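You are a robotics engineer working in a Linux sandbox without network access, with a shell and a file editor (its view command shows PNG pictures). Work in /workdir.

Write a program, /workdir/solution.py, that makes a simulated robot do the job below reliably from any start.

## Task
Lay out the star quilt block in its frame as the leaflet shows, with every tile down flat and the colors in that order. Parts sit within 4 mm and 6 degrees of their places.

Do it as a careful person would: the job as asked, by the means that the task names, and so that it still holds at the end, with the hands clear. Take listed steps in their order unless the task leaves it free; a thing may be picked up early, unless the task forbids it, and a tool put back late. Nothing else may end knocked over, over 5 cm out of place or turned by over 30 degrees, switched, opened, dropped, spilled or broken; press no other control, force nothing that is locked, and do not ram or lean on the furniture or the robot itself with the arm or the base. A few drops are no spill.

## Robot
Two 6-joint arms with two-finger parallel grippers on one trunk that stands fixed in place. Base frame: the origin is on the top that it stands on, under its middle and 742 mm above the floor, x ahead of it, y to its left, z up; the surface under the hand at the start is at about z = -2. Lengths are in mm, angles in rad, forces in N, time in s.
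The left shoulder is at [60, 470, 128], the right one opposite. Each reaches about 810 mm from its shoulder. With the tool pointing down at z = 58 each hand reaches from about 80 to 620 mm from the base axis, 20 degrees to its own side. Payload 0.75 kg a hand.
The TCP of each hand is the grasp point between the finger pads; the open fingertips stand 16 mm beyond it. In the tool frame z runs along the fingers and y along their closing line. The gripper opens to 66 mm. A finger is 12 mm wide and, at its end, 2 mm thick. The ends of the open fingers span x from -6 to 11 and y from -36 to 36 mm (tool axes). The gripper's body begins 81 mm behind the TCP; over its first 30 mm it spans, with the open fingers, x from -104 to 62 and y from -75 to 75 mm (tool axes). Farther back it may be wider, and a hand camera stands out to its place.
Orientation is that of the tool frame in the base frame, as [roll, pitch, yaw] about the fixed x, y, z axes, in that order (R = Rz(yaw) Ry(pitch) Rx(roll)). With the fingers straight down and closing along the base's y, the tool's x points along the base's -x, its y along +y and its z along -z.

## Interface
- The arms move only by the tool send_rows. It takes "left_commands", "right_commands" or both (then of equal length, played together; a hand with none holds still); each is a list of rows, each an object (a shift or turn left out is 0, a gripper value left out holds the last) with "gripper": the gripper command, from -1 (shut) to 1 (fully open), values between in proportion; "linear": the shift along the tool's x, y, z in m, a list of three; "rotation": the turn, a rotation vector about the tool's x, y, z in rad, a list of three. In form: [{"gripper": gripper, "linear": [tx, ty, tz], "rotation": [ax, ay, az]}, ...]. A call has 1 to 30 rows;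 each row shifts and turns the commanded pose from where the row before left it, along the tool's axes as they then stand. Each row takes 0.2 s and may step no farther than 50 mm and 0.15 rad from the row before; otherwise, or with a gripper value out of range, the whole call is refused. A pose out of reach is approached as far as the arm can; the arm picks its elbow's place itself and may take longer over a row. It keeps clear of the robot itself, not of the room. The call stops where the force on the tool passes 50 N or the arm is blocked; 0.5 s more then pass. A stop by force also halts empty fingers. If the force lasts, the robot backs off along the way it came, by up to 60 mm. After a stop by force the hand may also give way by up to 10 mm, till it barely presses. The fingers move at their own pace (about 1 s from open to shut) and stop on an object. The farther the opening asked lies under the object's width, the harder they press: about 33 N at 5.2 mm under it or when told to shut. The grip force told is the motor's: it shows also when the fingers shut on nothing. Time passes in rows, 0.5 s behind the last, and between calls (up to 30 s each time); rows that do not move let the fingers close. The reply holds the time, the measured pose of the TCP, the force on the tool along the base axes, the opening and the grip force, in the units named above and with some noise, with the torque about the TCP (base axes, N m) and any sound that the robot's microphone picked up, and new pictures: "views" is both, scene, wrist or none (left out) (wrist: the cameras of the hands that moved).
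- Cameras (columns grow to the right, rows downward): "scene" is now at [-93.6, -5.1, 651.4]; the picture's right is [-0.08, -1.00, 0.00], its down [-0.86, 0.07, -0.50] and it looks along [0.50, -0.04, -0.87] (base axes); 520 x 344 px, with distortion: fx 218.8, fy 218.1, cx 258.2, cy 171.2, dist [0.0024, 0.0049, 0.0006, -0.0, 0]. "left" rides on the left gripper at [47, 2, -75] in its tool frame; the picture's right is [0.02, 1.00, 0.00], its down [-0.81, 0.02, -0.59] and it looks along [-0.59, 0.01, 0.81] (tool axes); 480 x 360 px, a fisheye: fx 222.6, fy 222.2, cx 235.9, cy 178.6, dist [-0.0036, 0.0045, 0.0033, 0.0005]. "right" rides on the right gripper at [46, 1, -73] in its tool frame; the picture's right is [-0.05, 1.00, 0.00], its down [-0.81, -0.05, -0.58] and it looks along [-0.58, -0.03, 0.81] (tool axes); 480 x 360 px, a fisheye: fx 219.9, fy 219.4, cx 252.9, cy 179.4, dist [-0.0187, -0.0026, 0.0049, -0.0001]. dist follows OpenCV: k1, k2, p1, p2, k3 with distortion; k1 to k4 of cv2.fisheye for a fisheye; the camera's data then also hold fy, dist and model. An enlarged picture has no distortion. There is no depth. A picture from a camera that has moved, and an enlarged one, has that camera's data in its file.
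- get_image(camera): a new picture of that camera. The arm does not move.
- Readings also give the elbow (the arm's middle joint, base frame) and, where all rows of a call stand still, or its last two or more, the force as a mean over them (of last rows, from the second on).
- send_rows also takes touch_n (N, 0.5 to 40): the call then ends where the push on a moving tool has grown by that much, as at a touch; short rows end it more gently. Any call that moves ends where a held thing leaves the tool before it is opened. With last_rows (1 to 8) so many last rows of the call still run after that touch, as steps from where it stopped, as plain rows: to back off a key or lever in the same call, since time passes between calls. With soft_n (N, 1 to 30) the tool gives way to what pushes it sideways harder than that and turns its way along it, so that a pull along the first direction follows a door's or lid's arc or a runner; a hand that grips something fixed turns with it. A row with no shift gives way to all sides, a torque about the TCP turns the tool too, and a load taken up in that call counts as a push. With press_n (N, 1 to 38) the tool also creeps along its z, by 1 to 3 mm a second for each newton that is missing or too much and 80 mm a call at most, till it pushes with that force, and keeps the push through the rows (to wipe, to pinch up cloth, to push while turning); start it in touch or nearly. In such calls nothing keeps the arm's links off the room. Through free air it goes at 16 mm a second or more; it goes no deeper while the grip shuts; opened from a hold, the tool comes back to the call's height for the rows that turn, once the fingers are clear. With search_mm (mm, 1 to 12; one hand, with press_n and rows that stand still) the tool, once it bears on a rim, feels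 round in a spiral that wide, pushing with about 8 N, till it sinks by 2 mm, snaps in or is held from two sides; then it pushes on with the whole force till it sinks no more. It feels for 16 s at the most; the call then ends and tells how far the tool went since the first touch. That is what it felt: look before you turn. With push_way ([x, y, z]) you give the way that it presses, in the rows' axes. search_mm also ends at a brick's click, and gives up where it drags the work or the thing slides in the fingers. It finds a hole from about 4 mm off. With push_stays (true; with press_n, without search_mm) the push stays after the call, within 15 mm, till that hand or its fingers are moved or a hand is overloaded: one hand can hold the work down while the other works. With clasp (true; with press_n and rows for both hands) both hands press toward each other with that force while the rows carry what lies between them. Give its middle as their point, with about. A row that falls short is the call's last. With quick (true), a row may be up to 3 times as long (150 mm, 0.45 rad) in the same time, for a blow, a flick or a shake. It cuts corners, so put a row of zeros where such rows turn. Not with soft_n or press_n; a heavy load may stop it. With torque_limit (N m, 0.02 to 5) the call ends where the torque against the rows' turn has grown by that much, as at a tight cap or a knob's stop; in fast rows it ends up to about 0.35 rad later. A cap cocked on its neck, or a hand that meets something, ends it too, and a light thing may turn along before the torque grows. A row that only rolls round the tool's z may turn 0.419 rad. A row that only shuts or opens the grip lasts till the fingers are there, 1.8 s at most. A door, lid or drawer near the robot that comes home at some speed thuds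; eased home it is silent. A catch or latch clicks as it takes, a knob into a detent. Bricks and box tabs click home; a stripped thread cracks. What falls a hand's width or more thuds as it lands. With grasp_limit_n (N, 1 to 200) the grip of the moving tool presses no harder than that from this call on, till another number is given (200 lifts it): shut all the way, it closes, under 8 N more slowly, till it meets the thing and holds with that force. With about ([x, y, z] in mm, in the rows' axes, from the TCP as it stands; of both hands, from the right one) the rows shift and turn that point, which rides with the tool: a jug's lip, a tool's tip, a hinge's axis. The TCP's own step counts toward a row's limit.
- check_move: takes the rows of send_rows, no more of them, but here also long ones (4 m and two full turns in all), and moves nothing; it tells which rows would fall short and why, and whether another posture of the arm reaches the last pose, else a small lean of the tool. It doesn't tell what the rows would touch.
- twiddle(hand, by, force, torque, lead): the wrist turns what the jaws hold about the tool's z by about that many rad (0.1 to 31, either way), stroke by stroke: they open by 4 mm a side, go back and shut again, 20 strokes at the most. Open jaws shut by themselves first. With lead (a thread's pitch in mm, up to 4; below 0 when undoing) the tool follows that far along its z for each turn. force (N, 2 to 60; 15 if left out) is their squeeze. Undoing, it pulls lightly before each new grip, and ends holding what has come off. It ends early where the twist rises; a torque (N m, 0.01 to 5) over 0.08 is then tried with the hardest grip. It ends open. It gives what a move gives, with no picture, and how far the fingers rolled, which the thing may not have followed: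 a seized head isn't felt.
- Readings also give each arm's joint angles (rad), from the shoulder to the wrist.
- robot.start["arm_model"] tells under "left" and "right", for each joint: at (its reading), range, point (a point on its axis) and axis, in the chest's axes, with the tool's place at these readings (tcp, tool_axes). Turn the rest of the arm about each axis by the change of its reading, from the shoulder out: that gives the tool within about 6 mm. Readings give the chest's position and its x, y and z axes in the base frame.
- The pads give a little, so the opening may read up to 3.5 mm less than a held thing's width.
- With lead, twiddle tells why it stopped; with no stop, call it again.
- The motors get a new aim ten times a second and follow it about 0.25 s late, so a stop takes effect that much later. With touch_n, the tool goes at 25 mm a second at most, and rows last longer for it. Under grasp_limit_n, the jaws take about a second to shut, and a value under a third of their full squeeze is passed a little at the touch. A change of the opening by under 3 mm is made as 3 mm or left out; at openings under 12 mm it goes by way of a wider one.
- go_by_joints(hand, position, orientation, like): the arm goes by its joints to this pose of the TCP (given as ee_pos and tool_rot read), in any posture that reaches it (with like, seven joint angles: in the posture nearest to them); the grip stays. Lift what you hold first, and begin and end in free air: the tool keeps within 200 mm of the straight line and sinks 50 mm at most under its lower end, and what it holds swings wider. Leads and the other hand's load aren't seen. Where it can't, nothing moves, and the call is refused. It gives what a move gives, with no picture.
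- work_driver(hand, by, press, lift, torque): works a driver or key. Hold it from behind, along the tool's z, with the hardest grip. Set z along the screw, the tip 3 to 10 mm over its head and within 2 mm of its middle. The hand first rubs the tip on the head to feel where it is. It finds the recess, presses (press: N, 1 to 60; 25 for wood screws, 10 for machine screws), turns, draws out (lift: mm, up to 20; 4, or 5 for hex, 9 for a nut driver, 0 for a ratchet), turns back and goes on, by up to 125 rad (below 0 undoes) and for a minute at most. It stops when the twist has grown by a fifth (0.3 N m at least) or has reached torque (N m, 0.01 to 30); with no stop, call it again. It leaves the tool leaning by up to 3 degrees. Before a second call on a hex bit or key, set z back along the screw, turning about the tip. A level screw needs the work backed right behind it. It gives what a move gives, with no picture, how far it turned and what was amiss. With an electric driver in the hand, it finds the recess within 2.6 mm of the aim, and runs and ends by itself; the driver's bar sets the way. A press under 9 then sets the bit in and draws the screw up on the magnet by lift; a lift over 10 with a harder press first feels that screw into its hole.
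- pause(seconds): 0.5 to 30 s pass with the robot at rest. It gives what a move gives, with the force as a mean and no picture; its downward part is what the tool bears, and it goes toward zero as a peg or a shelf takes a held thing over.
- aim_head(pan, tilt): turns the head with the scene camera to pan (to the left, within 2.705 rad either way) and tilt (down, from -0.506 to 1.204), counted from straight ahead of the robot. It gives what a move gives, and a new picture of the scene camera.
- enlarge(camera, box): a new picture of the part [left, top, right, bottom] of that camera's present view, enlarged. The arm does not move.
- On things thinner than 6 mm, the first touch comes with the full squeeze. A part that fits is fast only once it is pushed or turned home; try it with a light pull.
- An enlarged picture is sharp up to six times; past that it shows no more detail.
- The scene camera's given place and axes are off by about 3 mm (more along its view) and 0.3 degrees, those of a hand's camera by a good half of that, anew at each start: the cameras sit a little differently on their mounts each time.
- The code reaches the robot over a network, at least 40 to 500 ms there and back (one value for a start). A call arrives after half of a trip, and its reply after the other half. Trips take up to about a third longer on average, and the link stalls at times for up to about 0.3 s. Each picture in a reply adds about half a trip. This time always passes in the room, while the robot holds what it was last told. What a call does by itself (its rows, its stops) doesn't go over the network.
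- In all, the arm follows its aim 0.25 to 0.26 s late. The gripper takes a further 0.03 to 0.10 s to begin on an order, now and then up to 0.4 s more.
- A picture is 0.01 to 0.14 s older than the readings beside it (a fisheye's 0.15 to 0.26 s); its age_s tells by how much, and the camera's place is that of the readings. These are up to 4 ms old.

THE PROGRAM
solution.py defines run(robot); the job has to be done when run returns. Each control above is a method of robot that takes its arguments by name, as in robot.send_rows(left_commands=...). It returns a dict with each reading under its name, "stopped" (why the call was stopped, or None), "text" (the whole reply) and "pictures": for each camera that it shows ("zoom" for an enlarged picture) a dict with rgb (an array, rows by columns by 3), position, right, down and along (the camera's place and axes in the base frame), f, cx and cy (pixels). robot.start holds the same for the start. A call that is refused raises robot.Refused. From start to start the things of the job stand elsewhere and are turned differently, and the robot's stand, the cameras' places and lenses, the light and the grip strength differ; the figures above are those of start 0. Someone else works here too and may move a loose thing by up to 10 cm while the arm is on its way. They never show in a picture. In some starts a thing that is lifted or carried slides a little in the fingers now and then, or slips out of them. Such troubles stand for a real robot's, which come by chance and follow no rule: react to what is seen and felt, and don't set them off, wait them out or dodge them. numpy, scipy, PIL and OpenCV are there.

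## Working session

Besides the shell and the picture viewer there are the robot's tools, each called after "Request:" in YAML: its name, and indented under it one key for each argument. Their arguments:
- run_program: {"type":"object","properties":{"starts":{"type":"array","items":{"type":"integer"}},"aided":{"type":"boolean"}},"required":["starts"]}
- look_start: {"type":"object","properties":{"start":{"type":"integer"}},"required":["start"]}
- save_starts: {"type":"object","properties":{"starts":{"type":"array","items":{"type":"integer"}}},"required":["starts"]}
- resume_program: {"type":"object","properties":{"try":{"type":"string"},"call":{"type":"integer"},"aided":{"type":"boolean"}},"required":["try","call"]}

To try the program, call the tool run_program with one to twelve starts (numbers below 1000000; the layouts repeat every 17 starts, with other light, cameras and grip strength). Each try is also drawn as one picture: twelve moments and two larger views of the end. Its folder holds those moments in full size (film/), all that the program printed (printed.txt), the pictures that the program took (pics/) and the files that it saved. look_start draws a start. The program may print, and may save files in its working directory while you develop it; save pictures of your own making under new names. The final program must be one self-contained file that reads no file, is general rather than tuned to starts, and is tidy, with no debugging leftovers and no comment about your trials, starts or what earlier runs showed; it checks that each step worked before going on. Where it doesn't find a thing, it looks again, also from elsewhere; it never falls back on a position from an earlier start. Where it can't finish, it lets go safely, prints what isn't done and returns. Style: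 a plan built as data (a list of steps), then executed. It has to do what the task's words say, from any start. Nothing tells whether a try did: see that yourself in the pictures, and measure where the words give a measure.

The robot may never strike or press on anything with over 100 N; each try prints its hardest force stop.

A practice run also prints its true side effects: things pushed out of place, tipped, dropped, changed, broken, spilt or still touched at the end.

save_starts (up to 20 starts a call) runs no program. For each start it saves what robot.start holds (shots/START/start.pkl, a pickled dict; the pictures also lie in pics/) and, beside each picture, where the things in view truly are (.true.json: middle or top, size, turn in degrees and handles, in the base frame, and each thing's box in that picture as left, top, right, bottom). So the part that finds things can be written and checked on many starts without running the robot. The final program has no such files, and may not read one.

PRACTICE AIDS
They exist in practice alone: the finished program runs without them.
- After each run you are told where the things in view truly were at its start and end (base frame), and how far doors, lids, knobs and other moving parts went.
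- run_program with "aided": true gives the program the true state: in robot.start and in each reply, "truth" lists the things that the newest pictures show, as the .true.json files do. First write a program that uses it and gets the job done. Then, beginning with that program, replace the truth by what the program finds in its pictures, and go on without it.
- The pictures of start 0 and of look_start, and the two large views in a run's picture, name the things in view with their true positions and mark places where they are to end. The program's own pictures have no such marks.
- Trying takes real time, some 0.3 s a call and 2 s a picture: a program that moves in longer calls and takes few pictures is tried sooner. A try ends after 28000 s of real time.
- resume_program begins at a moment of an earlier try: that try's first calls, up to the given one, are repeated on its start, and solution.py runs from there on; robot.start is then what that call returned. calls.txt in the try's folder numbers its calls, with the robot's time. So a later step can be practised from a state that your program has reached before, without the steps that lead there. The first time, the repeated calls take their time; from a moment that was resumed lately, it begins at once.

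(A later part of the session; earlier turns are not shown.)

View /workdir/tmp/v.png

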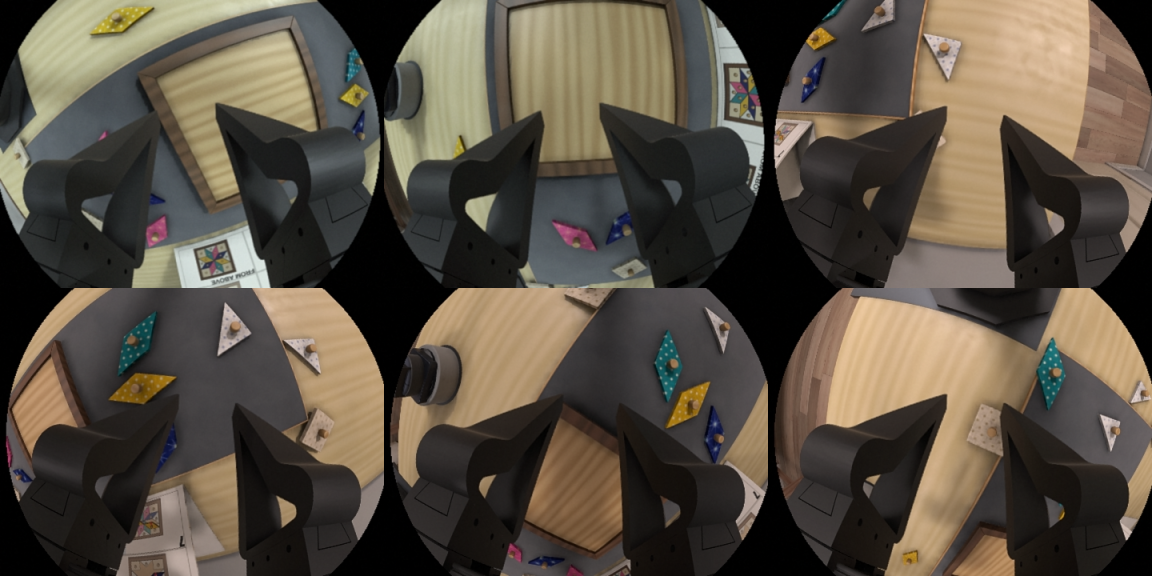

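```bash
cd /workdir && ls && wc -l src/*.py && cat build.py && cat src/d_scene.py
```

```text
build.py
dev.py
e1.py
e2.py
e3.py
e4.py
ed.py
mont.py
mv.py
p1.py
pics
runs
shots
sm.py
solution.py
src
start0
t1.py
t10.py
t11.py
t12.py
t13.py
t14.py
t15.py
t16.py
t17.py
t18.py
t19.py
t2.py
t20.py
t21.py
t22.py
t23.py
t24.py
t25.py
t26.py
t27.py
t28.py
t29.py
t3.py
t30.py
t31.py
t32.py
t33.py
t34.py
t35.py
t36.py
t37.py
t38.py
t39.py
t4.py
t40.py
t41.py
t42.py
t43.py
t44.py
t45.py
t46.py
t5.py
t6.py
t7.py
t8.py
t9.py
tmp
  133 src/a_geom.py
  186 src/b_shapes.py
  220 src/c_fit.py
  462 src/d_scene.py
  110 src/e_arm.py
  155 src/f_motion.py
  149 src/g_plan.py
  260 src/h_hand.py
  194 src/i_job.py
   40 src/tracing.py
 1909 total
import sys,re,glob
def build(extra=None,final=False,upto='y'):
    import os
    s=''.join(open(f).read() for f in sorted(glob.glob('/workdir/src/?_*.py')) if os.path.basename(f)[0]<=upto)
    if final: s=''.join(l for l in s.splitlines(True) if not re.match(r'\s*(trace|snap)\(',l) and '# trace' not in l)
    else: s+=open('/workdir/src/tracing.py').read()
    if extra: s+=open(extra).read()
    open('/workdir/solution.py','w').write(s); compile(s,'solution.py','exec')
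if __name__=='__main__':
    a=sys.argv[1:]; build(next((x for x in a if x.endswith('.py')),None),'final' in a)


# ---------------------------------------------------------------- finding things in the scene

# The scene is mapped as if the board were at this height; each arm learns how its readings differ.
BOARD_Z = 5.0
TABLE_Z = BOARD_Z - 9.5
STAND_LEAN = 0.45
MAP_STEP = 2.0
MAP_X = np.arange(-70, 760, MAP_STEP)
MAP_Y = np.arange(-660, 660, MAP_STEP)


def map_place(row, column):
    return np.stack([MAP_X[0] + row * MAP_STEP, MAP_Y[0] + column * MAP_STEP], -1)


def top_view(views, z):
    """The work area as seen from above, rows along x and columns along y."""
    grid = np.stack(np.meshgrid(MAP_X, MAP_Y, [z], indexing="ij"), -1)[:, :, 0]
    total, weight = np.zeros(grid.shape, np.float32), np.full(grid.shape[:2], 1e-6, np.float32)
    for view in views:
        pixels = view.project(grid)
        share = np.clip(np.minimum(pixels, view.size - 1 - pixels).min(-1), 0, 40)
        total += sample(cv2.GaussianBlur(view.rgb, (0, 0), 0.6), pixels) * share[..., None]
        weight += share
    return total / weight[..., None]


def find_frame(top, z):
    """A first guess of the frame: the squarest light patch within a dark rim."""
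    light = cv2.GaussianBlur(tint(top)[..., 0], (0, 0), 1)
    best, frame = 0.85, None
    for level in np.linspace(*np.percentile(light[light > 2.6], (5, 95)), 14):
        contours, _ = cv2.findContours(np.uint8(light > level), cv2.RETR_LIST, cv2.CHAIN_APPROX_NONE)
        for contour in contours:
            (column, row), (a, b), angle = cv2.minAreaRect(contour)
            scale = (a + b) * MAP_STEP / 4 / FRAME_INNER
            if 0.75 < scale < 1.3:
                squareness = -cv2.contourArea(contour, oriented=True) / max(a, b) ** 2
                if squareness > best:
                    yaw = wrapped(-math.radians(angle), math.pi / 2)
                    best, frame = squareness, Frame(scale, flat_pose(*map_place(row, column), z, yaw))
    return frame


# Each diamond's hue as a direction in the red-green, yellow-blue plane, and its least saturation.
HUES = {"navy": (-105, 0.25), "pink": (0, 0.45), "teal": (-152, 0.5), "yellow": (81, 1.0)}


def ramp(value, width):
    return np.clip(0.5 + value / width, 0, 1)


def hue_likeness(tints, colour):
    hue, least = HUES[colour]
    off = wrapped(np.degrees(np.arctan2(tints[..., 2], tints[..., 1])) - hue, 360)
    return ramp(25 - abs(off), 12) * ramp(length(tints[..., 1:]) / least - 1, 0.4)


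def stencil(corners, size, grow=0.0):
    """An outline, grown by so many mm, drawn into a map patch round the origin."""
    fine = np.zeros((4 * size, 4 * size), np.uint8)
    points = np.int32(np.round(corners[:, ::-1] * 4 / MAP_STEP + 2 * size - 0.5))
    cv2.fillPoly(fine, [points], 1)
    if grow:
        cv2.polylines(fine, [points], True, 1, int(8 * grow / MAP_STEP))
    return cv2.resize(np.float32(fine), (size, size), interpolation=cv2.INTER_AREA)


def colour_maps(tints, kind):
    """Maps of where the top view, as tints against the board, has this kind's colour."""
    if kind in HUES:
        return [hue_likeness(tints * gain, kind) for gain in (0.8, 1.15)]
    warmth = cv2.GaussianBlur(tints[..., 1] / 2 + tints[..., 2], (0, 0), 0.8)
    light = ramp(tints[..., 0] - 0.25, 0.2) * ramp(0.3 - abs(tints[..., 1]), 0.1)
    return [light * ramp(limit - warmth, 0.06) for limit in (0.14, 0.21, 0.28, 0.35, 0.42)]


def print_maps(tints, kind):
    """Maps of where it has a fine print of about that colour, which tells a tile from a table like it."""
    speckle = cv2.erode(np.sqrt(abs(cv2.cornerMinEigenVal(tints[..., 0].copy(), 5))), np.ones((3, 3)))
    if kind in HUES:
        near = hue_likeness(1.5 * tints, kind)
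    else:
        near = ramp(tints[..., 0] - 0.15, 0.2) * ramp(0.6 - length(tints[..., 1:]), 0.2)
    return [near * ramp(speckle / np.median(speckle[speckle > 1e-5]) - least, 2) for least in (3, 4.5)]


def tile_guesses(maps, kind, scale):
    """Poses at which one of the maps has the shape of this kind, the best first."""
    best, best_yaw = np.zeros((2, *maps[0].shape), np.float32)
    for yaw in np.arange(0, period_of(kind), math.pi / 18):
        corners = corners_of(kind) * scale @ turn((0, 0, -yaw))[:2, :2]
        inside = stencil(corners, 71)
        ring = stencil(corners, 71, 10) - stencil(corners, 71, 3)
        for likeness in maps:
            score = cv2.filter2D(np.float32(likeness), -1, inside / inside.sum() - ring / ring.sum())
            best_yaw[score > best] = yaw
            best = np.maximum(best, score)
    rows, columns = np.nonzero((best > 0.3) & (best == cv2.dilate(best, np.ones((17, 17)))))
    order = np.argsort(-best[rows, columns])
    return [Tile(kind, scale, flat_pose(*map_place(r, c), BOARD_Z, best_yaw[r, c]))
            for r, c in zip(rows[order], columns[order])]


def map_pixels(points):
    return (np.asarray(points)[..., 1::-1] - (MAP_Y[0], MAP_X[0])) / MAP_STEP


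def board_tint(top, frame):
    """The tint of the grey board beside the frame, against which colours are judged."""
    beside = [(x, side * y, 0) for x in range(-90, 91, 6) for y in range(140, 330, 6) for side in (-1, 1)]
    return np.median(tint(sample(top, map_pixels(apply(frame.pose, np.array(beside) * frame.scale)))), 0)


@dataclass
class Board:
    """The grey board under the frame: its axes, its least and greatest x, y, and the leaflet's foot behind it."""
    pose: np.ndarray
    extent: np.ndarray
    stand: tuple


def find_board(tints, frame):
    grid = np.stack(np.meshgrid(MAP_X, MAP_Y, [BOARD_Z], indexing="ij"), -1)[:, :, 0]
    grey = (abs(tints[..., 0] + 0.25) < 0.55) & (length(tints[..., 1:]) < 0.13) & (robot_gap(grid) > 10)
    _, patches = cv2.connectedComponents(cv2.morphologyEx(np.uint8(grey), cv2.MORPH_OPEN, np.ones((5, 5))))
    local = apply(inverse(frame.pose), grid)[..., :2]
    beside = (abs(local) < (90, 250)).all(-1) & (abs(local[..., 1]) > 140) & (patches > 0)
    points = local[np.isin(patches, patches[beside])]
    points = np.vstack([points, [(-130, -130), (130, 130)]])
    extent = np.percentile(points, (0.5, 99.5), axis=0) + [(-3, -6), (3, 6)]
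    return Board(frame.pose, extent, find_stand(tints, frame, extent[1, 0]))


def find_stand(tints, frame, start):
    """The leaflet's foot beyond x = start, along the frame's axes: its x, and the y of both ends."""
    def contrast(points, across):
        a, b = (sample(tints, map_pixels(apply(frame.pose, points + side * np.array(across)))) for side in (-5, 5))
        return length(np.median(a - b, 0) * (0.5, 1.5, 2))

    foot = max(start + np.arange(10, 60), key=lambda x: contrast(line((x, -130, 0), (x, 130, 0)), (1, 0, 0)))
    ends = [max(side * np.arange(120, 340, 2),
                key=lambda y: contrast(line((foot + 2, y, 0), (foot + 16, y, 0)), (0, 1, 0))) for side in (-1, 1)]
    return foot, *ends


def robot_gap(points):
    """Distance in the plane from the robot's own feet: two shoulder plates and the head's post."""
    x, y = points[..., 0], abs(points[..., 1])
    return np.minimum(np.hypot(np.maximum(x - 160, 0), np.maximum(368 - y, 0)), np.hypot(x, y) - 55)


def read_star(view):
    """The four colours counterclockwise from the right, in the leaflet's picture of the finished block."""
    tints = tint(cv2.GaussianBlur(view.rgb, (0, 0), 0.8))
    paper = np.median(tints[tints[..., 0] > np.percentile(tints[..., 0], 75)], 0)
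    best, order = 0.35, None
    for darker in (0.4, 0.55, 0.7, 0.85, 1.0):
        dark = cv2.morphologyEx(np.uint8(tints[..., 0] < paper[0] - darker), cv2.MORPH_OPEN, np.ones((3, 3)))
        for contour in cv2.findContours(dark, cv2.RETR_LIST, cv2.CHAIN_APPROX_SIMPLE)[0]:
            hull = cv2.convexHull(contour)
            quad = np.float32(cv2.approxPolyDP(hull, 0.04 * cv2.arcLength(hull, True), True)[:, 0])
            if len(quad) != 4 or cv2.contourArea(quad) < 900:
                continue
            quad = quad[np.argsort(np.arctan2(*(quad - quad.mean(0)).T[::-1]))]
            warp = cv2.getPerspectiveTransform(np.float32([(-1, 1), (1, 1), (1, -1), (-1, -1)]), quad)

            def tints_at(points, warp=warp):
                return sample(tints, cv2.perspectiveTransform(np.float32([points]), warp)[0])

            white = np.median(tints_at([(x, y) for x in (-1.15, 1.15) for y in np.linspace(-0.8, 0.8, 9)]), 0)
            points = [np.outer(np.linspace(0.2, 0.7, 16), way) for way in circle(16)[1::2]]
            votes = np.array([[hue_likeness(2 * (tints_at(p) - white), c).mean() for c in COLOURS] for p in points])
            picks = votes.argmax(1)
            if len(set(picks)) == 4 and (picks[:4] == picks[4:]).all() and votes.max(1).mean() > best:
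                best, order = votes.max(1).mean(), [COLOURS[k] for k in picks[:4]]
    return order


def tile_count(kind):
    return 2 if kind in COLOURS else 4


def least_quality(kind):
    return 0.4 if kind in COLOURS else 0.55


def fit_tile(view, tile, spread, others=(), searches=1):
    result = fit(view, [tile], tile.pose, spread, others, searches)
    return tile.at(result.motion @ tile.pose), result


def better(*matches):
    return max(matches, key=lambda match: match[1].quality)


def match_tile(view, guess, spread, others):
    """Like fit_tile, but from several leans of the guess while the match is not very good."""
    tile, result = fit_tile(view, guess, spread, others, 2)
    for way in circle(6):
        if result.quality < 0.85:
            leaning = tile.at(nudged(flat_pose(*tile.place, yaw_of(tile.pose)), (0, 0, 0, *(0.22 * way), 0)))
            tile, result = better((tile, result), fit_tile(view, leaning, spread, others, 2))
    return tile, result


def seek_tile(view, guess, others):
    """Like match_tile for a rough guess, and from other turns of it while the match is poor."""
    matches = []
    for spin in (0, 135, -135, 45, -45, 90, -90, 180) if guess.kind == "triangle" else (0, 30, -30):
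        turned = guess.at(nudged(guess.pose, (0, 0, 0, 0, 0, math.radians(spin))))
        matches.append(match_tile(view, turned, (7, 7, 4, 0.12, 0.12, 0.12), others))
        if not 0.22 < better(*matches)[1].quality < 0.68:
            break
    return better(*matches)


def follow_tile(view, guess, spread, others):
    """Fit a tile close to the guess, or farther off where that matches clearly better."""
    near = fit_tile(view, guess, spread, others)
    if near[1].quality > 0.75:
        return near
    far = match_tile(view, guess, np.maximum(spread, (3, 3, 3, 0.08, 0.08, 0.12)), others)
    return far if far[1].quality > near[1].quality + 0.15 else near


class Scene:
    """The frame, the board and the tiles as the head camera shows them."""

    def __init__(self, robot):
        self.robot = robot
        self.mount = np.eye(4)
        self.wide = self.top = self.grey = self.frame = self.board = None
        self.tiles = []

    def view(self, picture):
        view = View(picture)
        view.pose = view.pose @ self.mount
        return view

    def aim(self, pan, tilt):
        self.wide = self.robot.aim_head(pan=pan, tilt=tilt)["pictures"]["scene"]
        self.robot.pause(seconds=0.5)

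    def enlarge(self, middle, half):
        size = View(self.wide).size
        half = np.clip(half, size / 12, size / 2 - 2)
        middle = np.clip(middle, half + 1, size - half - 1)
        box = [int(round(v)) for v in (*(middle - half), *(middle + half))]
        return self.view(self.robot.enlarge(camera="scene", box=box)["pictures"]["zoom"])

    def zoom(self, points):
        pixels = self.view(self.wide).project(points)
        return self.enlarge((pixels.min(0) + pixels.max(0)) / 2, np.ptp(pixels, axis=0) / 2 + 3)

    def zoom_on_frame(self, width=1.1):
        return self.zoom(apply(self.frame.pose, self.frame.face() * self.frame.scale * width))

    def survey(self):
        """Take a new top view, pieced together from enlarged pictures."""
        wide = self.view(self.wide)
        corners = wide.project([(x, y, 0) for x in (MAP_X[0], MAP_X[-1]) for y in (-480, 480)])
        low, high = np.clip([corners.min(0), corners.max(0)], 0, wide.size)
        step = (high - low) / (3, 2)
        views = [self.enlarge(low + step * (i + 0.5, j + 0.5), step / 2 + 5) for i in range(3) for j in range(2)]
        self.top = top_view(views, BOARD_Z)

    def locate_frame(self):
        """Find the frame, and from its square shape the lean of the camera on its mount."""
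        self.survey()
        self.frame = find_frame(self.top, BOARD_Z + FLOOR_HEIGHT)
        if self.frame is None:
            return False
        view = self.zoom_on_frame()
        result = fit(view, [self.frame], self.frame.pose, (4, 4, 0, 0.008, 0.008, 0.02, 0.02), searches=2)
        if result.support < 0.45:
            return False
        seen = result.motion @ self.frame.pose
        self.frame = Frame(self.frame.scale * (1 + result.change[6]), flat_pose(*seen[:3, 3], yaw_of(seen)))
        self.mount = self.mount @ inverse(view.pose) @ self.frame.pose @ inverse(seen) @ view.pose
        self.survey()
        self.grey = board_tint(self.top, self.frame)
        self.board = find_board(tint(self.top) - self.grey, self.frame)
        return True

    def read_leaflet(self):
        for middle in (-70, 0, 70, -170, 170):
            area = [(x, middle + y, 0) for x in (180, 370) for y in (-170, 170)]
            order = read_star(self.zoom(apply(self.frame.pose, area)))
            if order:
                return order
        return None

    def ground(self, points):
        """Height of the table, the board or the frame under the points."""
        local = apply(inverse(self.board.pose), points)[..., :2]
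        on_board = ((local > self.board.extent[0]) & (local < self.board.extent[1])).all(-1)
        out, floor = self.frame.outward(points), self.frame.pose[2, 3]
        return np.select([out < FRAME_INNER, out < FRAME_OUTER, on_board],
                         [floor, floor + RIM_HEIGHT * self.frame.scale, BOARD_Z], TABLE_Z)

    def upright_gap(self, points):
        """Distance of the points from the leaflet, the head's post and the shoulders."""
        x, y, z = np.moveaxis(apply(inverse(self.board.pose), points), -1, 0)
        foot, right, left = self.board.stand
        leaflet = np.maximum(0.9 * (foot + STAND_LEAN * (z + FLOOR_HEIGHT) - x), np.maximum(right - y, y - left))
        x, y = points[..., 0], abs(points[..., 1])
        return np.minimum(leaflet, np.minimum(np.hypot(x, y) - 40, np.hypot(x - 60, y - 470) - 65))

    def clearance(self, points):
        """Distance of the points from what stands up, and above the knobs of any tiles."""
        tops = self.ground(points) + (THICKNESS + KNOB_HEIGHT) * self.frame.scale
        return np.minimum(self.upright_gap(points), 2 * (points[..., 2] - tops))

    def grounded(self, view, tile, others):
        """The tile moved along the line of sight till it rests on what is under it."""
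        sight = tile.place - view.pose[:3, 3]
        for _ in range(2):
            under = tile.corners(-THICKNESS)
            if tilt_of(tile.pose) < 0.06:
                under = (under + under.mean(0)) / 2
            else:
                under = under[[under[:, 2].argmin()]]
            level = self.ground(under)
            level += THICKNESS * np.any([within(np.c_[under[:, :2], level + 3], other) for other in others], 0)
            tile = tile.at(pose(sight * (level - under[:, 2]).max() / sight[2]) @ tile.pose)
        return tile

    def coloured(self, view, tile):
        """1, or less for a diamond that shows its colour on under half of its face, as an empty gap does."""
        tints = tint(sample(view.rgb, view.project(apply(tile.pose, tile.face() * tile.scale)))) - self.grey
        return min(1.0, 2 * hue_likeness(1.15 * tints, tile.kind).mean()) if tile.kind in HUES else 1.0

    def measure(self, guess, view=None):
        """The tile near the guess as the view or a new enlarged picture shows it, and the quality of the match."""
        view, others = view or self.zoom(guess.corners()), self.others_than(guess)
        tile, result = seek_tile(view, guess, others)
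        level = self.grounded(view, tile.at(flat_pose(*tile.place, yaw_of(tile.pose))), others)
        level, flat = fit_tile(view, level, (1.5, 1.5, 0, 0, 0, 0.03), others)
        if flat.quality > result.quality - 0.08:
            return level, flat.quality * self.coloured(view, level)
        return self.grounded(view, tile, others), result.quality * self.coloured(view, tile)

    def missing(self, kind):
        return tile_count(kind) - sum(t.kind == kind for t in self.tiles)

    def find_kind(self, kind, maps, view):
        """Add the tiles of this kind that the maps point to and a close look confirms."""
        def known(tile):
            alike = (kind,) if kind in COLOURS else ("square", "triangle")
            return any(length((t.place - tile.place)[:2]) < 25 for t in self.tiles if t.kind in alike)

        guesses = [self.grounded(view or self.view(self.wide), guess, [])
                   for guess in tile_guesses(maps, kind, self.frame.scale)
                   if min(robot_gap(guess.place), self.upright_gap(guess.place)) > -10]
        for guess in guesses[:20]:
            if self.missing(kind) and not known(guess):
                tile, quality = self.measure(guess, view)
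                trace("guess", kind, guess.place, quality)
                if quality > least_quality(kind) and not known(tile):
                    self.tiles.append(tile)

    def find_tiles(self, top, view=None):
        for mapper, kind in product((print_maps, colour_maps), KINDS):
            if self.missing(kind):
                self.find_kind(kind, mapper(tint(top) - self.grey, kind), view)

    def find_missing(self):
        """Search with the head camera for the tiles that are not in the map."""
        if any(map(self.missing, KINDS)):
            self.survey()
            self.find_tiles(self.top)

    def find_missing_in(self, view):
        """Search a hand's picture for them, with its colours matched to those of the head camera."""
        top = top_view([view], BOARD_Z)
        shared = np.minimum(top, self.top).min(-1) > 30
        if shared.any():
            gain = np.median(self.top[shared] / top[shared], 0)
            view.rgb = np.float32(view.rgb * gain)
            self.find_tiles(top * gain, view)

    def in_frame(self, tile):
        return self.frame.outward(apply(tile.pose, tile.face() * tile.scale / 0.85)).min() < FRAME_INNER + 3

    def others_than(self, tile):
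        return [self.frame] + [t for t in self.tiles if t is not tile]

    def neighbours(self, tile, at):
        return [t for t in self.tiles if t.seated and t is not tile and length(t.place - at[:3, 3]) < 130]

    def gaps(self, tile, at):
        """The gaps that the tile has at this pose, seen from above: to the four walls and to each neighbour."""
        back = inverse(self.frame.pose)
        own = apply(back, tile.at(at).corners(-THICKNESS))[:, :2]
        return np.r_[FRAME_INNER * self.frame.scale - np.r_[own.max(0), -own.min(0)],
                     [gap_between(own, apply(back, t.corners())[:, :2]) for t in self.neighbours(tile, at)]]

    def roomiest(self, tile, goal):
        """The pose near the goal at which the tile is easiest to lower between its neighbours."""
        def moved(change):
            return nudged(goal, (*change[:2], 0, 0, 0, change[2] / 50))

        def crowding(change):
            return np.exp(-self.gaps(tile, moved(change)) / 0.75).sum() + (change ** 2).sum() / 2500

        return moved(minimize(crowding, np.zeros(3), bounds=[(-6, 6)] * 3, options={"maxiter": 15}).x)

    def follow_frame(self):
        """Take a picture of the frame, and move it and its tiles in the map if it has shifted."""
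        view = self.zoom_on_frame()
        result = fit(view, [self.frame], self.frame.pose, (1.5, 1.5, 0, 0, 0, 0.006), self.tiles)
        trace("frame", result.change[:6] * DEG, result.support)
        if result.support < 0.55:
            self.shift_frame(self.seek_frame())
            view = self.zoom_on_frame()
            result = fit(view, [self.frame], self.frame.pose, (1.5, 1.5, 0, 0, 0, 0.006), self.tiles)
        if result.support > 0.45 and length(result.change[[0, 1, 5]] * (1, 1, 100)) > 0.8:
            self.shift_frame(result.motion)
        return view

    def seek_frame(self):
        """The motion that best brings the frame's outline onto a wider picture."""
        view, trials = self.zoom_on_frame(2.2), []
        for x, y in product(range(-100, 101, 50), repeat=2):
            start = replace(self.frame, pose=pose((x, y, 0)) @ self.frame.pose)
            result = fit(view, [start], start.pose, (18, 18, 0, 0, 0, 0.12), searches=2)
            trials.append((result.count, result.motion @ pose((x, y, 0))))
        return max(trials, key=lambda trial: trial[0])[1]

    def shift_frame(self, motion):
        for thing in [t for t in self.tiles if t.seated] + [self.frame]:
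            thing.pose = motion @ thing.pose

    def update(self, tile, found, quality):
        """Keep a tile's new pose, or forget the tile if it did not show."""
        trace("seen", tile.kind, difference(tile.pose, found.pose) * DEG, quality, "#", CALLS[1])
        if quality > least_quality(tile.kind):
            tile.pose = found.pose
        else:
            self.tiles.remove(tile)

    def review_loose(self):
        """Look again at the tiles that are not laid, and search for any that no longer show."""
        for tile in [t for t in self.tiles if not t.seated]:
            self.update(tile, *self.measure(tile))
        self.find_missing()

    def review_laid(self):
        """Look again at the laid tiles; one that matches poorly still counts, unless it turns up elsewhere."""
        view, laid = self.follow_frame(), [t for t in self.tiles if t.seated]
        for tile in laid:
            found, result = fit_tile(view, tile, (1.2, 1.2, 0, 0, 0, 0.012), self.others_than(tile))
            self.update(tile, found, result.quality * self.coloured(view, found))
        self.find_missing()
        for tile in laid:
            same = [t for t in self.tiles
                    if t.kind == tile.kind and length(t.place - tile.place) < 6 and tilt_of(t.pose) < 0.06]
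            if tile not in self.tiles and (same or self.missing(tile.kind)):
                self.tiles = [t for t in self.tiles if t not in same] + [tile]
```

```bash
cd /workdir && cat src/h_hand.py src/i_job.py
```

```text
# ---------------------------------------------------------------- handling tiles

WORK_OPENING = 33.0
ROUGH = (1.2, 1.2, 1.0, 0.03, 0.03, 0.04)
FINE = (0.5, 0.5, 0.9, 0.015, 0.015, 0.008)


def fit_held(view, tile, fingers):
    """Fit a tile whose knob is between the pads: where it was, or where it has slid if that matches better."""
    closing, up = fingers.pose[:3, 1], tile.pose[:3, 2]
    across, middle = unit(np.cross(closing, up)), tile.place + 10 * up
    knob = pose(middle, np.column_stack([across, np.cross(up, across), up]))
    pads = pose(middle + closing * (closing @ (fingers.pose[:3, 3] - middle)),
                np.column_stack([across, closing, np.cross(across, closing)]))
    tile = tile.at(pads @ inverse(knob) @ tile.pose)
    still = fit(view, [tile], pads, (0.8, 0.3, 0.8, 0.008, 0.012, 0.04), [fingers])
    slid = max((fit(view, [tile], pads, (2, 0.3, 5, 0.02, 0.1, 0.15), [fingers], 2, seed) for seed in range(4)),
               key=lambda r: r.quality)
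    result = slid if slid.quality > still.quality + 0.1 else still
    return tile.at(result.motion @ tile.pose), result


class Hand(Arm):
    """An arm with its camera, which finds, carries and lays tiles."""

    def __init__(self, robot, side, scene):
        super().__init__(robot, side)
        self.scene = scene
        self.held = self.grip = self.hold = None

    @property
    def carried(self):
        return self.held.at(self.tool @ self.hold)

    def tool_for(self, tile_pose):
        return tile_pose @ inverse(self.hold)

    def fingers(self):
        return Fingers(self.opening, self.tool, self.calibration.scale)

    def posed(self, view):
        view.pose = self.tool @ pose(self.mount[:3, 3] * self.calibration.scale, self.mount[:3, :3])
        return view

    def look(self):
        self.read(self.robot.pause(seconds=0.5))
        return self.posed(View(self.robot.get_image(camera=self.side)["pictures"][self.side]))

    def travel(self, target):
        """Rise clear of the tiles and cross to above the target."""
        start = cruising(self.tool)
        rise = self.line(self.tool, start, 15) if self.tool[2, 3] < CRUISE_Z - 8 else []
        self.drive(self.calibration.joints([*rise, *route(self, self.scene, start, cruising(target))]))
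        trace("travel", offset_between(cruising(target), self.tool) * DEG)

    def park(self, ahead=330):
        """Go out of the head camera's sight of the work."""
        rest = pose((ahead, self.chain.shoulder[1], 280), DOWN)
        for _ in range(3):
            with suppress(Trouble):
                return self.travel(rest) if self.scene.board else self.glide(rest, 30)
        raise Trouble(f"the {self.side} arm does not come clear")

    def locate(self, view, landmarks, tries=1):
        """Learn where the tool truly is from how the picture shows these things; tell whether they showed."""
        slopes, expected = self.calibration.expect(self.joints)
        others = [self.fingers()] + ([self.carried] if self.held else [])
        results = [fit(self.posed(view), landmarks, self.tool, expected, others, 1, seed) for seed in range(tries)]
        result = max(results, key=lambda r: r.count)
        trace("locate", result.change[:6] * DEG, "sd", np.sqrt(np.diag(result.doubt))[:6] * DEG, result.support, int(result.count), "#", view.number)
        if result.support < 0.55:
            return False
        self.calibration.learn(slopes, expected, -result.change[:6], result.doubt[:6, :6])
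        return True

    def calibrate(self):
        """Look at the frame and the tiles from several postures; tell whether enough views matched."""
        middle = self.scene.frame.pose[:3, 3]
        inward = unit((self.chain.shoulder - middle) * (1, 1, 0))
        matched = 0
        for back, height, spin, lean in ((90, 170, 0, 0), (90, 130, -1.3, 0.3), (50, 110, -2.5, 0.35),
                                         (230, 150, -0.6, 0.1), (90, 130, 1.3, 0.3), (50, 110, 2.5, 0.35)):
            place = middle + back * inward + (0, 0, height)
            tool = pose(place, about(2, self.bearing(place) - spin) @ DOWN @ about(1, lean))
            while margins(self, self.scene, tool).min() < 0.5 and length(tool[:3, 3] - place) < 150:
                tool = pose(15 * inward) @ tool
            with suppress(Trouble):
                self.travel(tool)
                matched += self.locate(self.look(), [self.scene.frame, *self.scene.tiles], 3)
        trace("calibration", self.calibration.state[:3], self.calibration.state[6] * 100, np.degrees(self.calibration.state[7:16]), self.calibration.state[16:19])
        return matched >= 3

    def sweep(self, kind):
        """Pass over this arm's side of the table till its camera has shown the missing tiles of a kind."""
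        inward = -np.sign(self.chain.shoulder[1])
        for reach, bearing in ((420, 0), (420, 0.55), (420, 1.1), (220, 1.3), (220, 0.7), (190, 0)):
            axes = about(2, inward * bearing)
            tool = pose(self.chain.shoulder * (1, 1, 0) + axes @ (reach, 0, 140), axes @ DOWN @ about(1, 0.4))
            if self.scene.missing(kind) and margins(self, self.scene, tool).min() > 0.3:
                with suppress(Trouble):
                    self.travel(tool)
                    self.scene.find_missing_in(self.look())
        self.park()

    def sight(self, tile, guess, spread):
        """The tile's pose as this hand sees it."""
        view = self.look()
        others = [self.fingers(), *self.scene.others_than(tile)]
        if tile.seated:
            self.locate(view, self.laid())
            found, result = fit_tile(self.posed(view), tile, (1, 1, 0.3, 0, 0, 0.005), others)
        else:
            found, result = follow_tile(view, tile.at(guess), spread, others)
        trace("sight", difference(guess, found.pose) * DEG, result.quality, "#", view.number)
        if result.quality < 0.5:
            raise Trouble(f"the {tile.kind} tile is not where it was seen")
        return found.pose

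    def pick(self, tile, grip):
        """Take the tile by its knob."""
        self.open_to(WORK_OPENING)
        self.travel(tile.pose @ grip)
        self.glide(raised(tile.pose @ grip, 35))
        seen = self.sight(tile, tile.pose, (4, 4, 3, 0.02, 0.02, 0.04))
        self.glide(raised(seen @ grip, 9))
        seen = self.sight(tile, seen, (1.5, 1.5, 1.5, 0.01, 0.01, 0.02))
        if not self.settle(seen @ grip, ROUGH) and not self.settle(seen @ grip, 2 * np.array(ROUGH), 2):
            raise Trouble(f"the fingers did not get round the {tile.kind} tile's knob")
        self.held, self.grip, self.hold = tile, grip, inverse(self.tool) @ seen
        self.open_to(0)
        self.hold[1, 3] = 0
        trace("shut", self.opening)
        self.feel_hold()

    def holds(self):
        return self.opening > 0.8 * KNOB_RADIUS * self.held.scale

    def feel_hold(self):
        if not self.holds():
            raise Trouble(f"the {self.held.kind} tile is not in the fingers")

    def check_hold(self, view):
        """Measure how the tile sits in the fingers now."""
        self.feel_hold()
        found, result = fit_held(view, self.carried, self.fingers())
        trace("hold", difference(self.carried.pose, found.pose) * DEG, result.quality, self.opening, "#", view.number)
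        if result.quality < 0.35:
            raise Trouble(f"the {found.kind} tile does not show in the fingers")
        self.hold = inverse(self.tool) @ found.pose

    def lift(self):
        self.held.seated = False
        self.glide(raised(self.tool, 18))
        self.check_hold(self.look())

    def laid(self):
        return [self.scene.frame] + [t for t in self.scene.tiles if t.seated and t is not self.held]

    def observe(self, entry):
        """Measure the hold and the hand's place, and make sure that the tile can be laid from this hold."""
        view = self.look()
        self.check_hold(view)
        if not self.locate(view, self.laid()):
            raise Trouble("the frame is not as it was seen")
        if margins(self, self.scene, self.tool_for(entry)).min() < -0.2:
            raise Trouble(f"the {self.held.kind} tile has slid too far in the fingers")

    def heights(self):
        """How far each corner of the carried tile's underside is above the frame's floor."""
        return self.carried.corners(-THICKNESS)[:, 2] - self.scene.frame.pose[2, 3]

    def sunk(self):
        """Tell whether all corners of the carried tile are well below the tops of its neighbours."""
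        return self.heights().max() < THICKNESS * self.held.scale - 2

    def miss(self, goal):
        return length((self.carried.corners() - self.held.at(goal).corners())[:, :2]).max()

    def enter(self, entry):
        """Line the tile up just above its gap and lower it in; tell whether it went."""
        tops = THICKNESS * self.held.scale
        wanted = self.scene.gaps(self.held, entry).min()
        for attempt in range(14):
            self.nudge(self.tool_for(raised(entry, tops + 2.5)), FINE)
            gap = self.scene.gaps(self.held, self.carried.pose).min()
            if gap > min(wanted - 0.4 - 0.05 * attempt, 2) and self.heights().min() < tops + 3.5:
                break
        trace("gate", wanted, gap, self.heights())
        for _ in range(3):
            self.nudge(self.tool_for(raised(entry, 3)), FINE, free=False)
            if self.sunk():
                break
        trace("entered", self.scene.gaps(self.held, self.carried.pose).min(), self.heights())
        return self.sunk()

    def slide_home(self, goal):
        """Bring the tile to its place just above the floor; tell whether a new look shows it down in its gap."""
        for _ in range(2):
            for attempt in range(9):
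                if self.miss(goal) < 0.6 + 0.1 * attempt and self.heights().mean() < 2.3 + 0.15 * attempt:
                    break
                self.nudge(self.tool_for(raised(goal, 1.7)), FINE, free=False)
            self.check_hold(self.look())
            trace("home", offset_between(goal, self.carried.pose) * DEG)
            if self.miss(goal) < 1.8 and self.sunk():
                break
        return self.sunk()

    def lay(self, goal):
        """Lay the gripped tile at its place in the frame; one that is down already is only slid."""
        if not (self.held.seated and self.miss(goal) < 12 and self.slide_home(goal)):
            self.lift()
            entry = self.scene.roomiest(self.held, goal)
            self.travel(self.tool_for(entry))
            self.observe(entry)
            for _ in range(4):
                self.glide(self.tool_for(raised(entry, THICKNESS + 9)))
                self.observe(entry)
                if self.enter(entry) and self.slide_home(goal):
                    break
                trace("RETRY", self.heights())
            else:
                raise Trouble(f"the {self.held.kind} tile did not go into its gap")
        tile = self.release()
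        tile.pose, tile.seated = flat_pose(*tile.place[:2], goal[2, 3], yaw_of(tile.pose)), True

    def put_down(self, spot):
        """Put the carried tile down on a free spot."""
        tool = spot @ self.grip
        lowest = self.held.at(tool @ self.hold).corners(-THICKNESS)[:, 2].min()
        tool = raised(tool, spot[2, 3] - THICKNESS * self.held.scale - lowest)
        self.travel(tool)
        self.glide(raised(tool, 6))
        self.settle(tool, (4, 4, 1, 0.1, 0.1, 0.1), 3, free=False)
        self.release()

    def release(self):
        """Open by stages, as fingertips that sink onto the tile would drag it along."""
        tile, tool = self.held, self.tool
        tile.pose, tile.seated, self.held = self.carried.pose, False, None
        self.open_to(2 * KNOB_RADIUS * tile.scale + 4.5)
        if self.tool[2, 3] < tool[2, 3] - 0.8:
            self.nudge(raised(tool, 1.5), ROUGH, free=False)
        self.open_to(WORK_OPENING)
        return tile

    def let_go(self):
        """Free the hand after trouble: what it still holds goes down on the nearest free spot."""
        self.read(self.robot.pause(seconds=1))
        for _ in range(2):
            if self.held and self.holds():
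                spots = turned_spots(free_spots(self.scene, self.held)) or [self.held.pose]
                tools = np.array(spots) @ self.grip
                costs = awkwardness(self, self.scene, tools) + length(tools[:, :3, 3] - self.tool[:3, 3]) / 150
                with suppress(Trouble):
                    self.put_down(spots[costs.argmin()])
        if self.held:
            self.release()


# ---------------------------------------------------------------- the job

@dataclass
class Step:
    """One step of the leaflet: the tiles of a kind go to these places, given as x, y and turn in the frame."""
    kind: str
    places: list


def build_plan(colours):
    """The leaflet's steps: corner squares, side triangles, then the star a colour at a time."""
    def ring(radius, angles, turned):
        return [(radius * math.cos(a), radius * math.sin(a), a + turned) for a in np.radians(angles)]

    plan = [Step("square", ring(104.2, (45, 135, 225, 315), math.pi / 4)),
            Step("triangle", ring(86.96, (0, 90, 180, 270), math.pi / 2))]
    for number, colour in enumerate(colours):
        plan.append(Step(colour, ring(56.4, (45 * number - 67.5, 45 * number + 112.5), 0)))
    return plan


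def misfit(tile, slot):
    """How far the tile is shifted and turned from filling the slot."""
    error = inverse(slot) @ tile.pose
    return length(error[:3, 3]), abs(wrapped(yaw_of(error), period_of(tile.kind)))


# Tiles are laid this much farther out than drawn, which shares the frame's play among all the gaps.
SPREAD = 1.018
MOST_SHIFT, MOST_TURN = 3.2, math.radians(4.5)
MOST_MOVES, MOST_FAILURES = 60, 8
# The head's pan and tilt, and how far ahead the hands rest; the first is the usual one.
OUTLOOKS = ((0, 0.95, 330), (0.3, 0.85, 480), (-0.3, 1.05, 250))


class Job:
    """Carries out the plan, checking each tile with the head camera before going on."""

    def __init__(self, robot):
        self.scene = Scene(robot)
        self.hands = [Hand(robot, side, self.scene) for side in ("left", "right")]
        self.plan = []

    def look_from(self, pan, tilt, ahead):
        for hand in self.hands:
            hand.park(ahead)
        self.scene.aim(pan, tilt)

    def prepare(self):
        """Find the frame and the tiles, make the plan from the leaflet, and calibrate the arms."""
        for outlook in OUTLOOKS:
            self.look_from(*outlook)
            colours = self.scene.locate_frame() and self.scene.read_leaflet()
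            if colours:
                break
        else:
            raise Trouble("the frame or the leaflet was not found")
        self.plan = build_plan(colours)
        self.scene.find_missing()
        for hand in self.hands:
            hand.open_to(WORK_OPENING)
            if not (hand.calibrate() or hand.calibrate()):
                raise Trouble(f"the {hand.side} hand's camera does not show the frame")
            hand.park()

    def search(self, kind):
        """Look for a missing tile with the head turned other ways and the arms elsewhere, then with the hands."""
        for outlook in reversed(OUTLOOKS):
            self.look_from(*outlook)
            self.scene.find_missing()
        for hand in self.hands:
            hand.sweep(kind)
        self.scene.review_laid()
        if self.scene.missing(kind):
            raise Trouble(f"a {kind} tile is nowhere to be seen")

    def slot(self, place, spread=1.0):
        x, y, yaw = place
        frame = self.scene.frame
        return frame.pose @ flat_pose(*(frame.scale * np.array((x * spread, y * spread, THICKNESS))), yaw)

    def fills(self, tile, place):
        shift, spin = misfit(tile, self.slot(place))
        return tile.seated and shift < MOST_SHIFT + 0.25 * min(tile.slides, 3) and spin < MOST_TURN

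    def open_work(self, step):
        """The step's tiles that are not in place, and its places that are not filled."""
        tiles = [t for t in self.scene.tiles if t.kind == step.kind]
        return ([t for t in tiles if not any(self.fills(t, p) for p in step.places)],
                [p for p in step.places if not any(self.fills(t, p) for t in tiles)])

    def open_steps(self):
        return [step for step in self.plan if self.open_work(step)[1]]

    def nearest_slot(self, tile):
        slots = [self.slot(p, SPREAD) for step in self.plan if step.kind == tile.kind for p in step.places]
        return min(slots, key=lambda slot: misfit(tile, slot))

    def stray(self, tile):
        """How far a laid tile's corners are from where they were meant to be."""
        shift, spin = misfit(tile, self.nearest_slot(tile))
        return shift + 45 * spin

    def crowding_tile(self, move):
        """The laid tile that has to be slid back before the move's gap is wide enough, if there is one."""
        scene = self.scene
        if move.tile.seated or not scene.in_frame(move.tile.at(move.goal)):
            return None
        entry = scene.roomiest(move.tile, move.goal)
        gaps = scene.gaps(move.tile, entry)
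        near = [t for t, gap in zip(scene.neighbours(move.tile, entry), gaps[4:])
                if gap < 1.5 and t.slides < 2 and self.stray(t) > 1.2]
        return max(near, key=self.stray) if near and gaps.min() < 0.55 else None

    def next_move(self, tiles, places):
        """Share the tiles out among the places, and give the move to make first."""
        scene = self.scene
        fallen = [t for t in scene.tiles if scene.in_frame(t) and not t.seated]
        for tile in fallen:
            if tile not in tiles:
                return plan_clearing(self.hands, scene, tile)
        moves = [[plan_move(self.hands, scene, t, self.slot(p, SPREAD)) for p in places] for t in tiles]
        urgency = [[2 * (m.tile in fallen) + (misfit(m.tile, m.goal)[0] < 25) for m in row] for row in moves]
        costs = np.minimum([[m.cost for m in row] for row in moves], IMPOSSIBLE) - 2 * IMPOSSIBLE * np.array(urgency)
        row, column = min(zip(*linear_sum_assignment(costs)), key=lambda pair: costs[pair])
        crowding = self.crowding_tile(moves[row][column])
        if crowding and not fallen:
            return plan_move(self.hands, scene, crowding, self.nearest_slot(crowding))
        return moves[row][column]

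    def carry_out(self, move):
        hand, tile = move.arm, move.tile
        trace("=== MOVE", tile.kind, hand.side, tile.place, move.goal[:2, 3], move.cost, "call", CALLS[0])
        if move.cost >= IMPOSSIBLE or tile.failures >= MOST_FAILURES:
            raise Trouble(f"neither hand can bring the {tile.kind} tile to its place")
        trace("NOTE slide" if tile.seated else "" if self.scene.in_frame(tile.at(move.goal)) else "NOTE aside")
        tile.slides += tile.seated
        try:
            hand.pick(tile, move.grip)
            if self.scene.in_frame(tile.at(move.goal)):
                hand.lay(move.goal)
            else:
                hand.lift()
                hand.put_down(move.goal)
        except Trouble as trouble:
            print(f"Looking again, as {trouble}.")
            tile.failures += 1
            with suppress(Trouble):
                hand.let_go()
        hand.park()
        if not tile.seated:
            self.scene.review_loose()
        self.scene.review_laid()
        trace("RESULT", tile.kind, offset_between(move.goal, tile.pose) * DEG)

    def execute(self):
        """Keep working on the first unfinished step, so that a disturbed one is put right before going on."""
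        for _ in range(MOST_MOVES):
            steps = self.open_steps()
            if not steps:
                return
            tiles, places = self.open_work(steps[0])
            if tiles:
                self.carry_out(self.next_move(tiles, places))
            else:
                self.search(steps[0].kind)

    def finish(self):
        """Leave the hands empty and clear, and tell what is not done."""
        for hand in self.hands:
            with suppress(Trouble):
                hand.let_go()
                hand.park()
        for step in self.open_steps():
            print(f"Not done: {len(self.open_work(step)[1])} of the {step.kind} tiles not in place.")
        if not self.plan:
            print("Not done: no tile is laid.")
        elif not self.open_steps():
            print("The block is laid.")


def run(robot):
    robot = Recorder(robot)  # trace
    job = Job(robot)
    try:
        job.prepare()
        job.execute()
    except (Trouble, robot.Refused) as trouble:
        print(f"Stopping, as {trouble}.")
    except Exception: robot.save(job); raise  # trace
    job.finish()
    robot.save(job)  # trace
```

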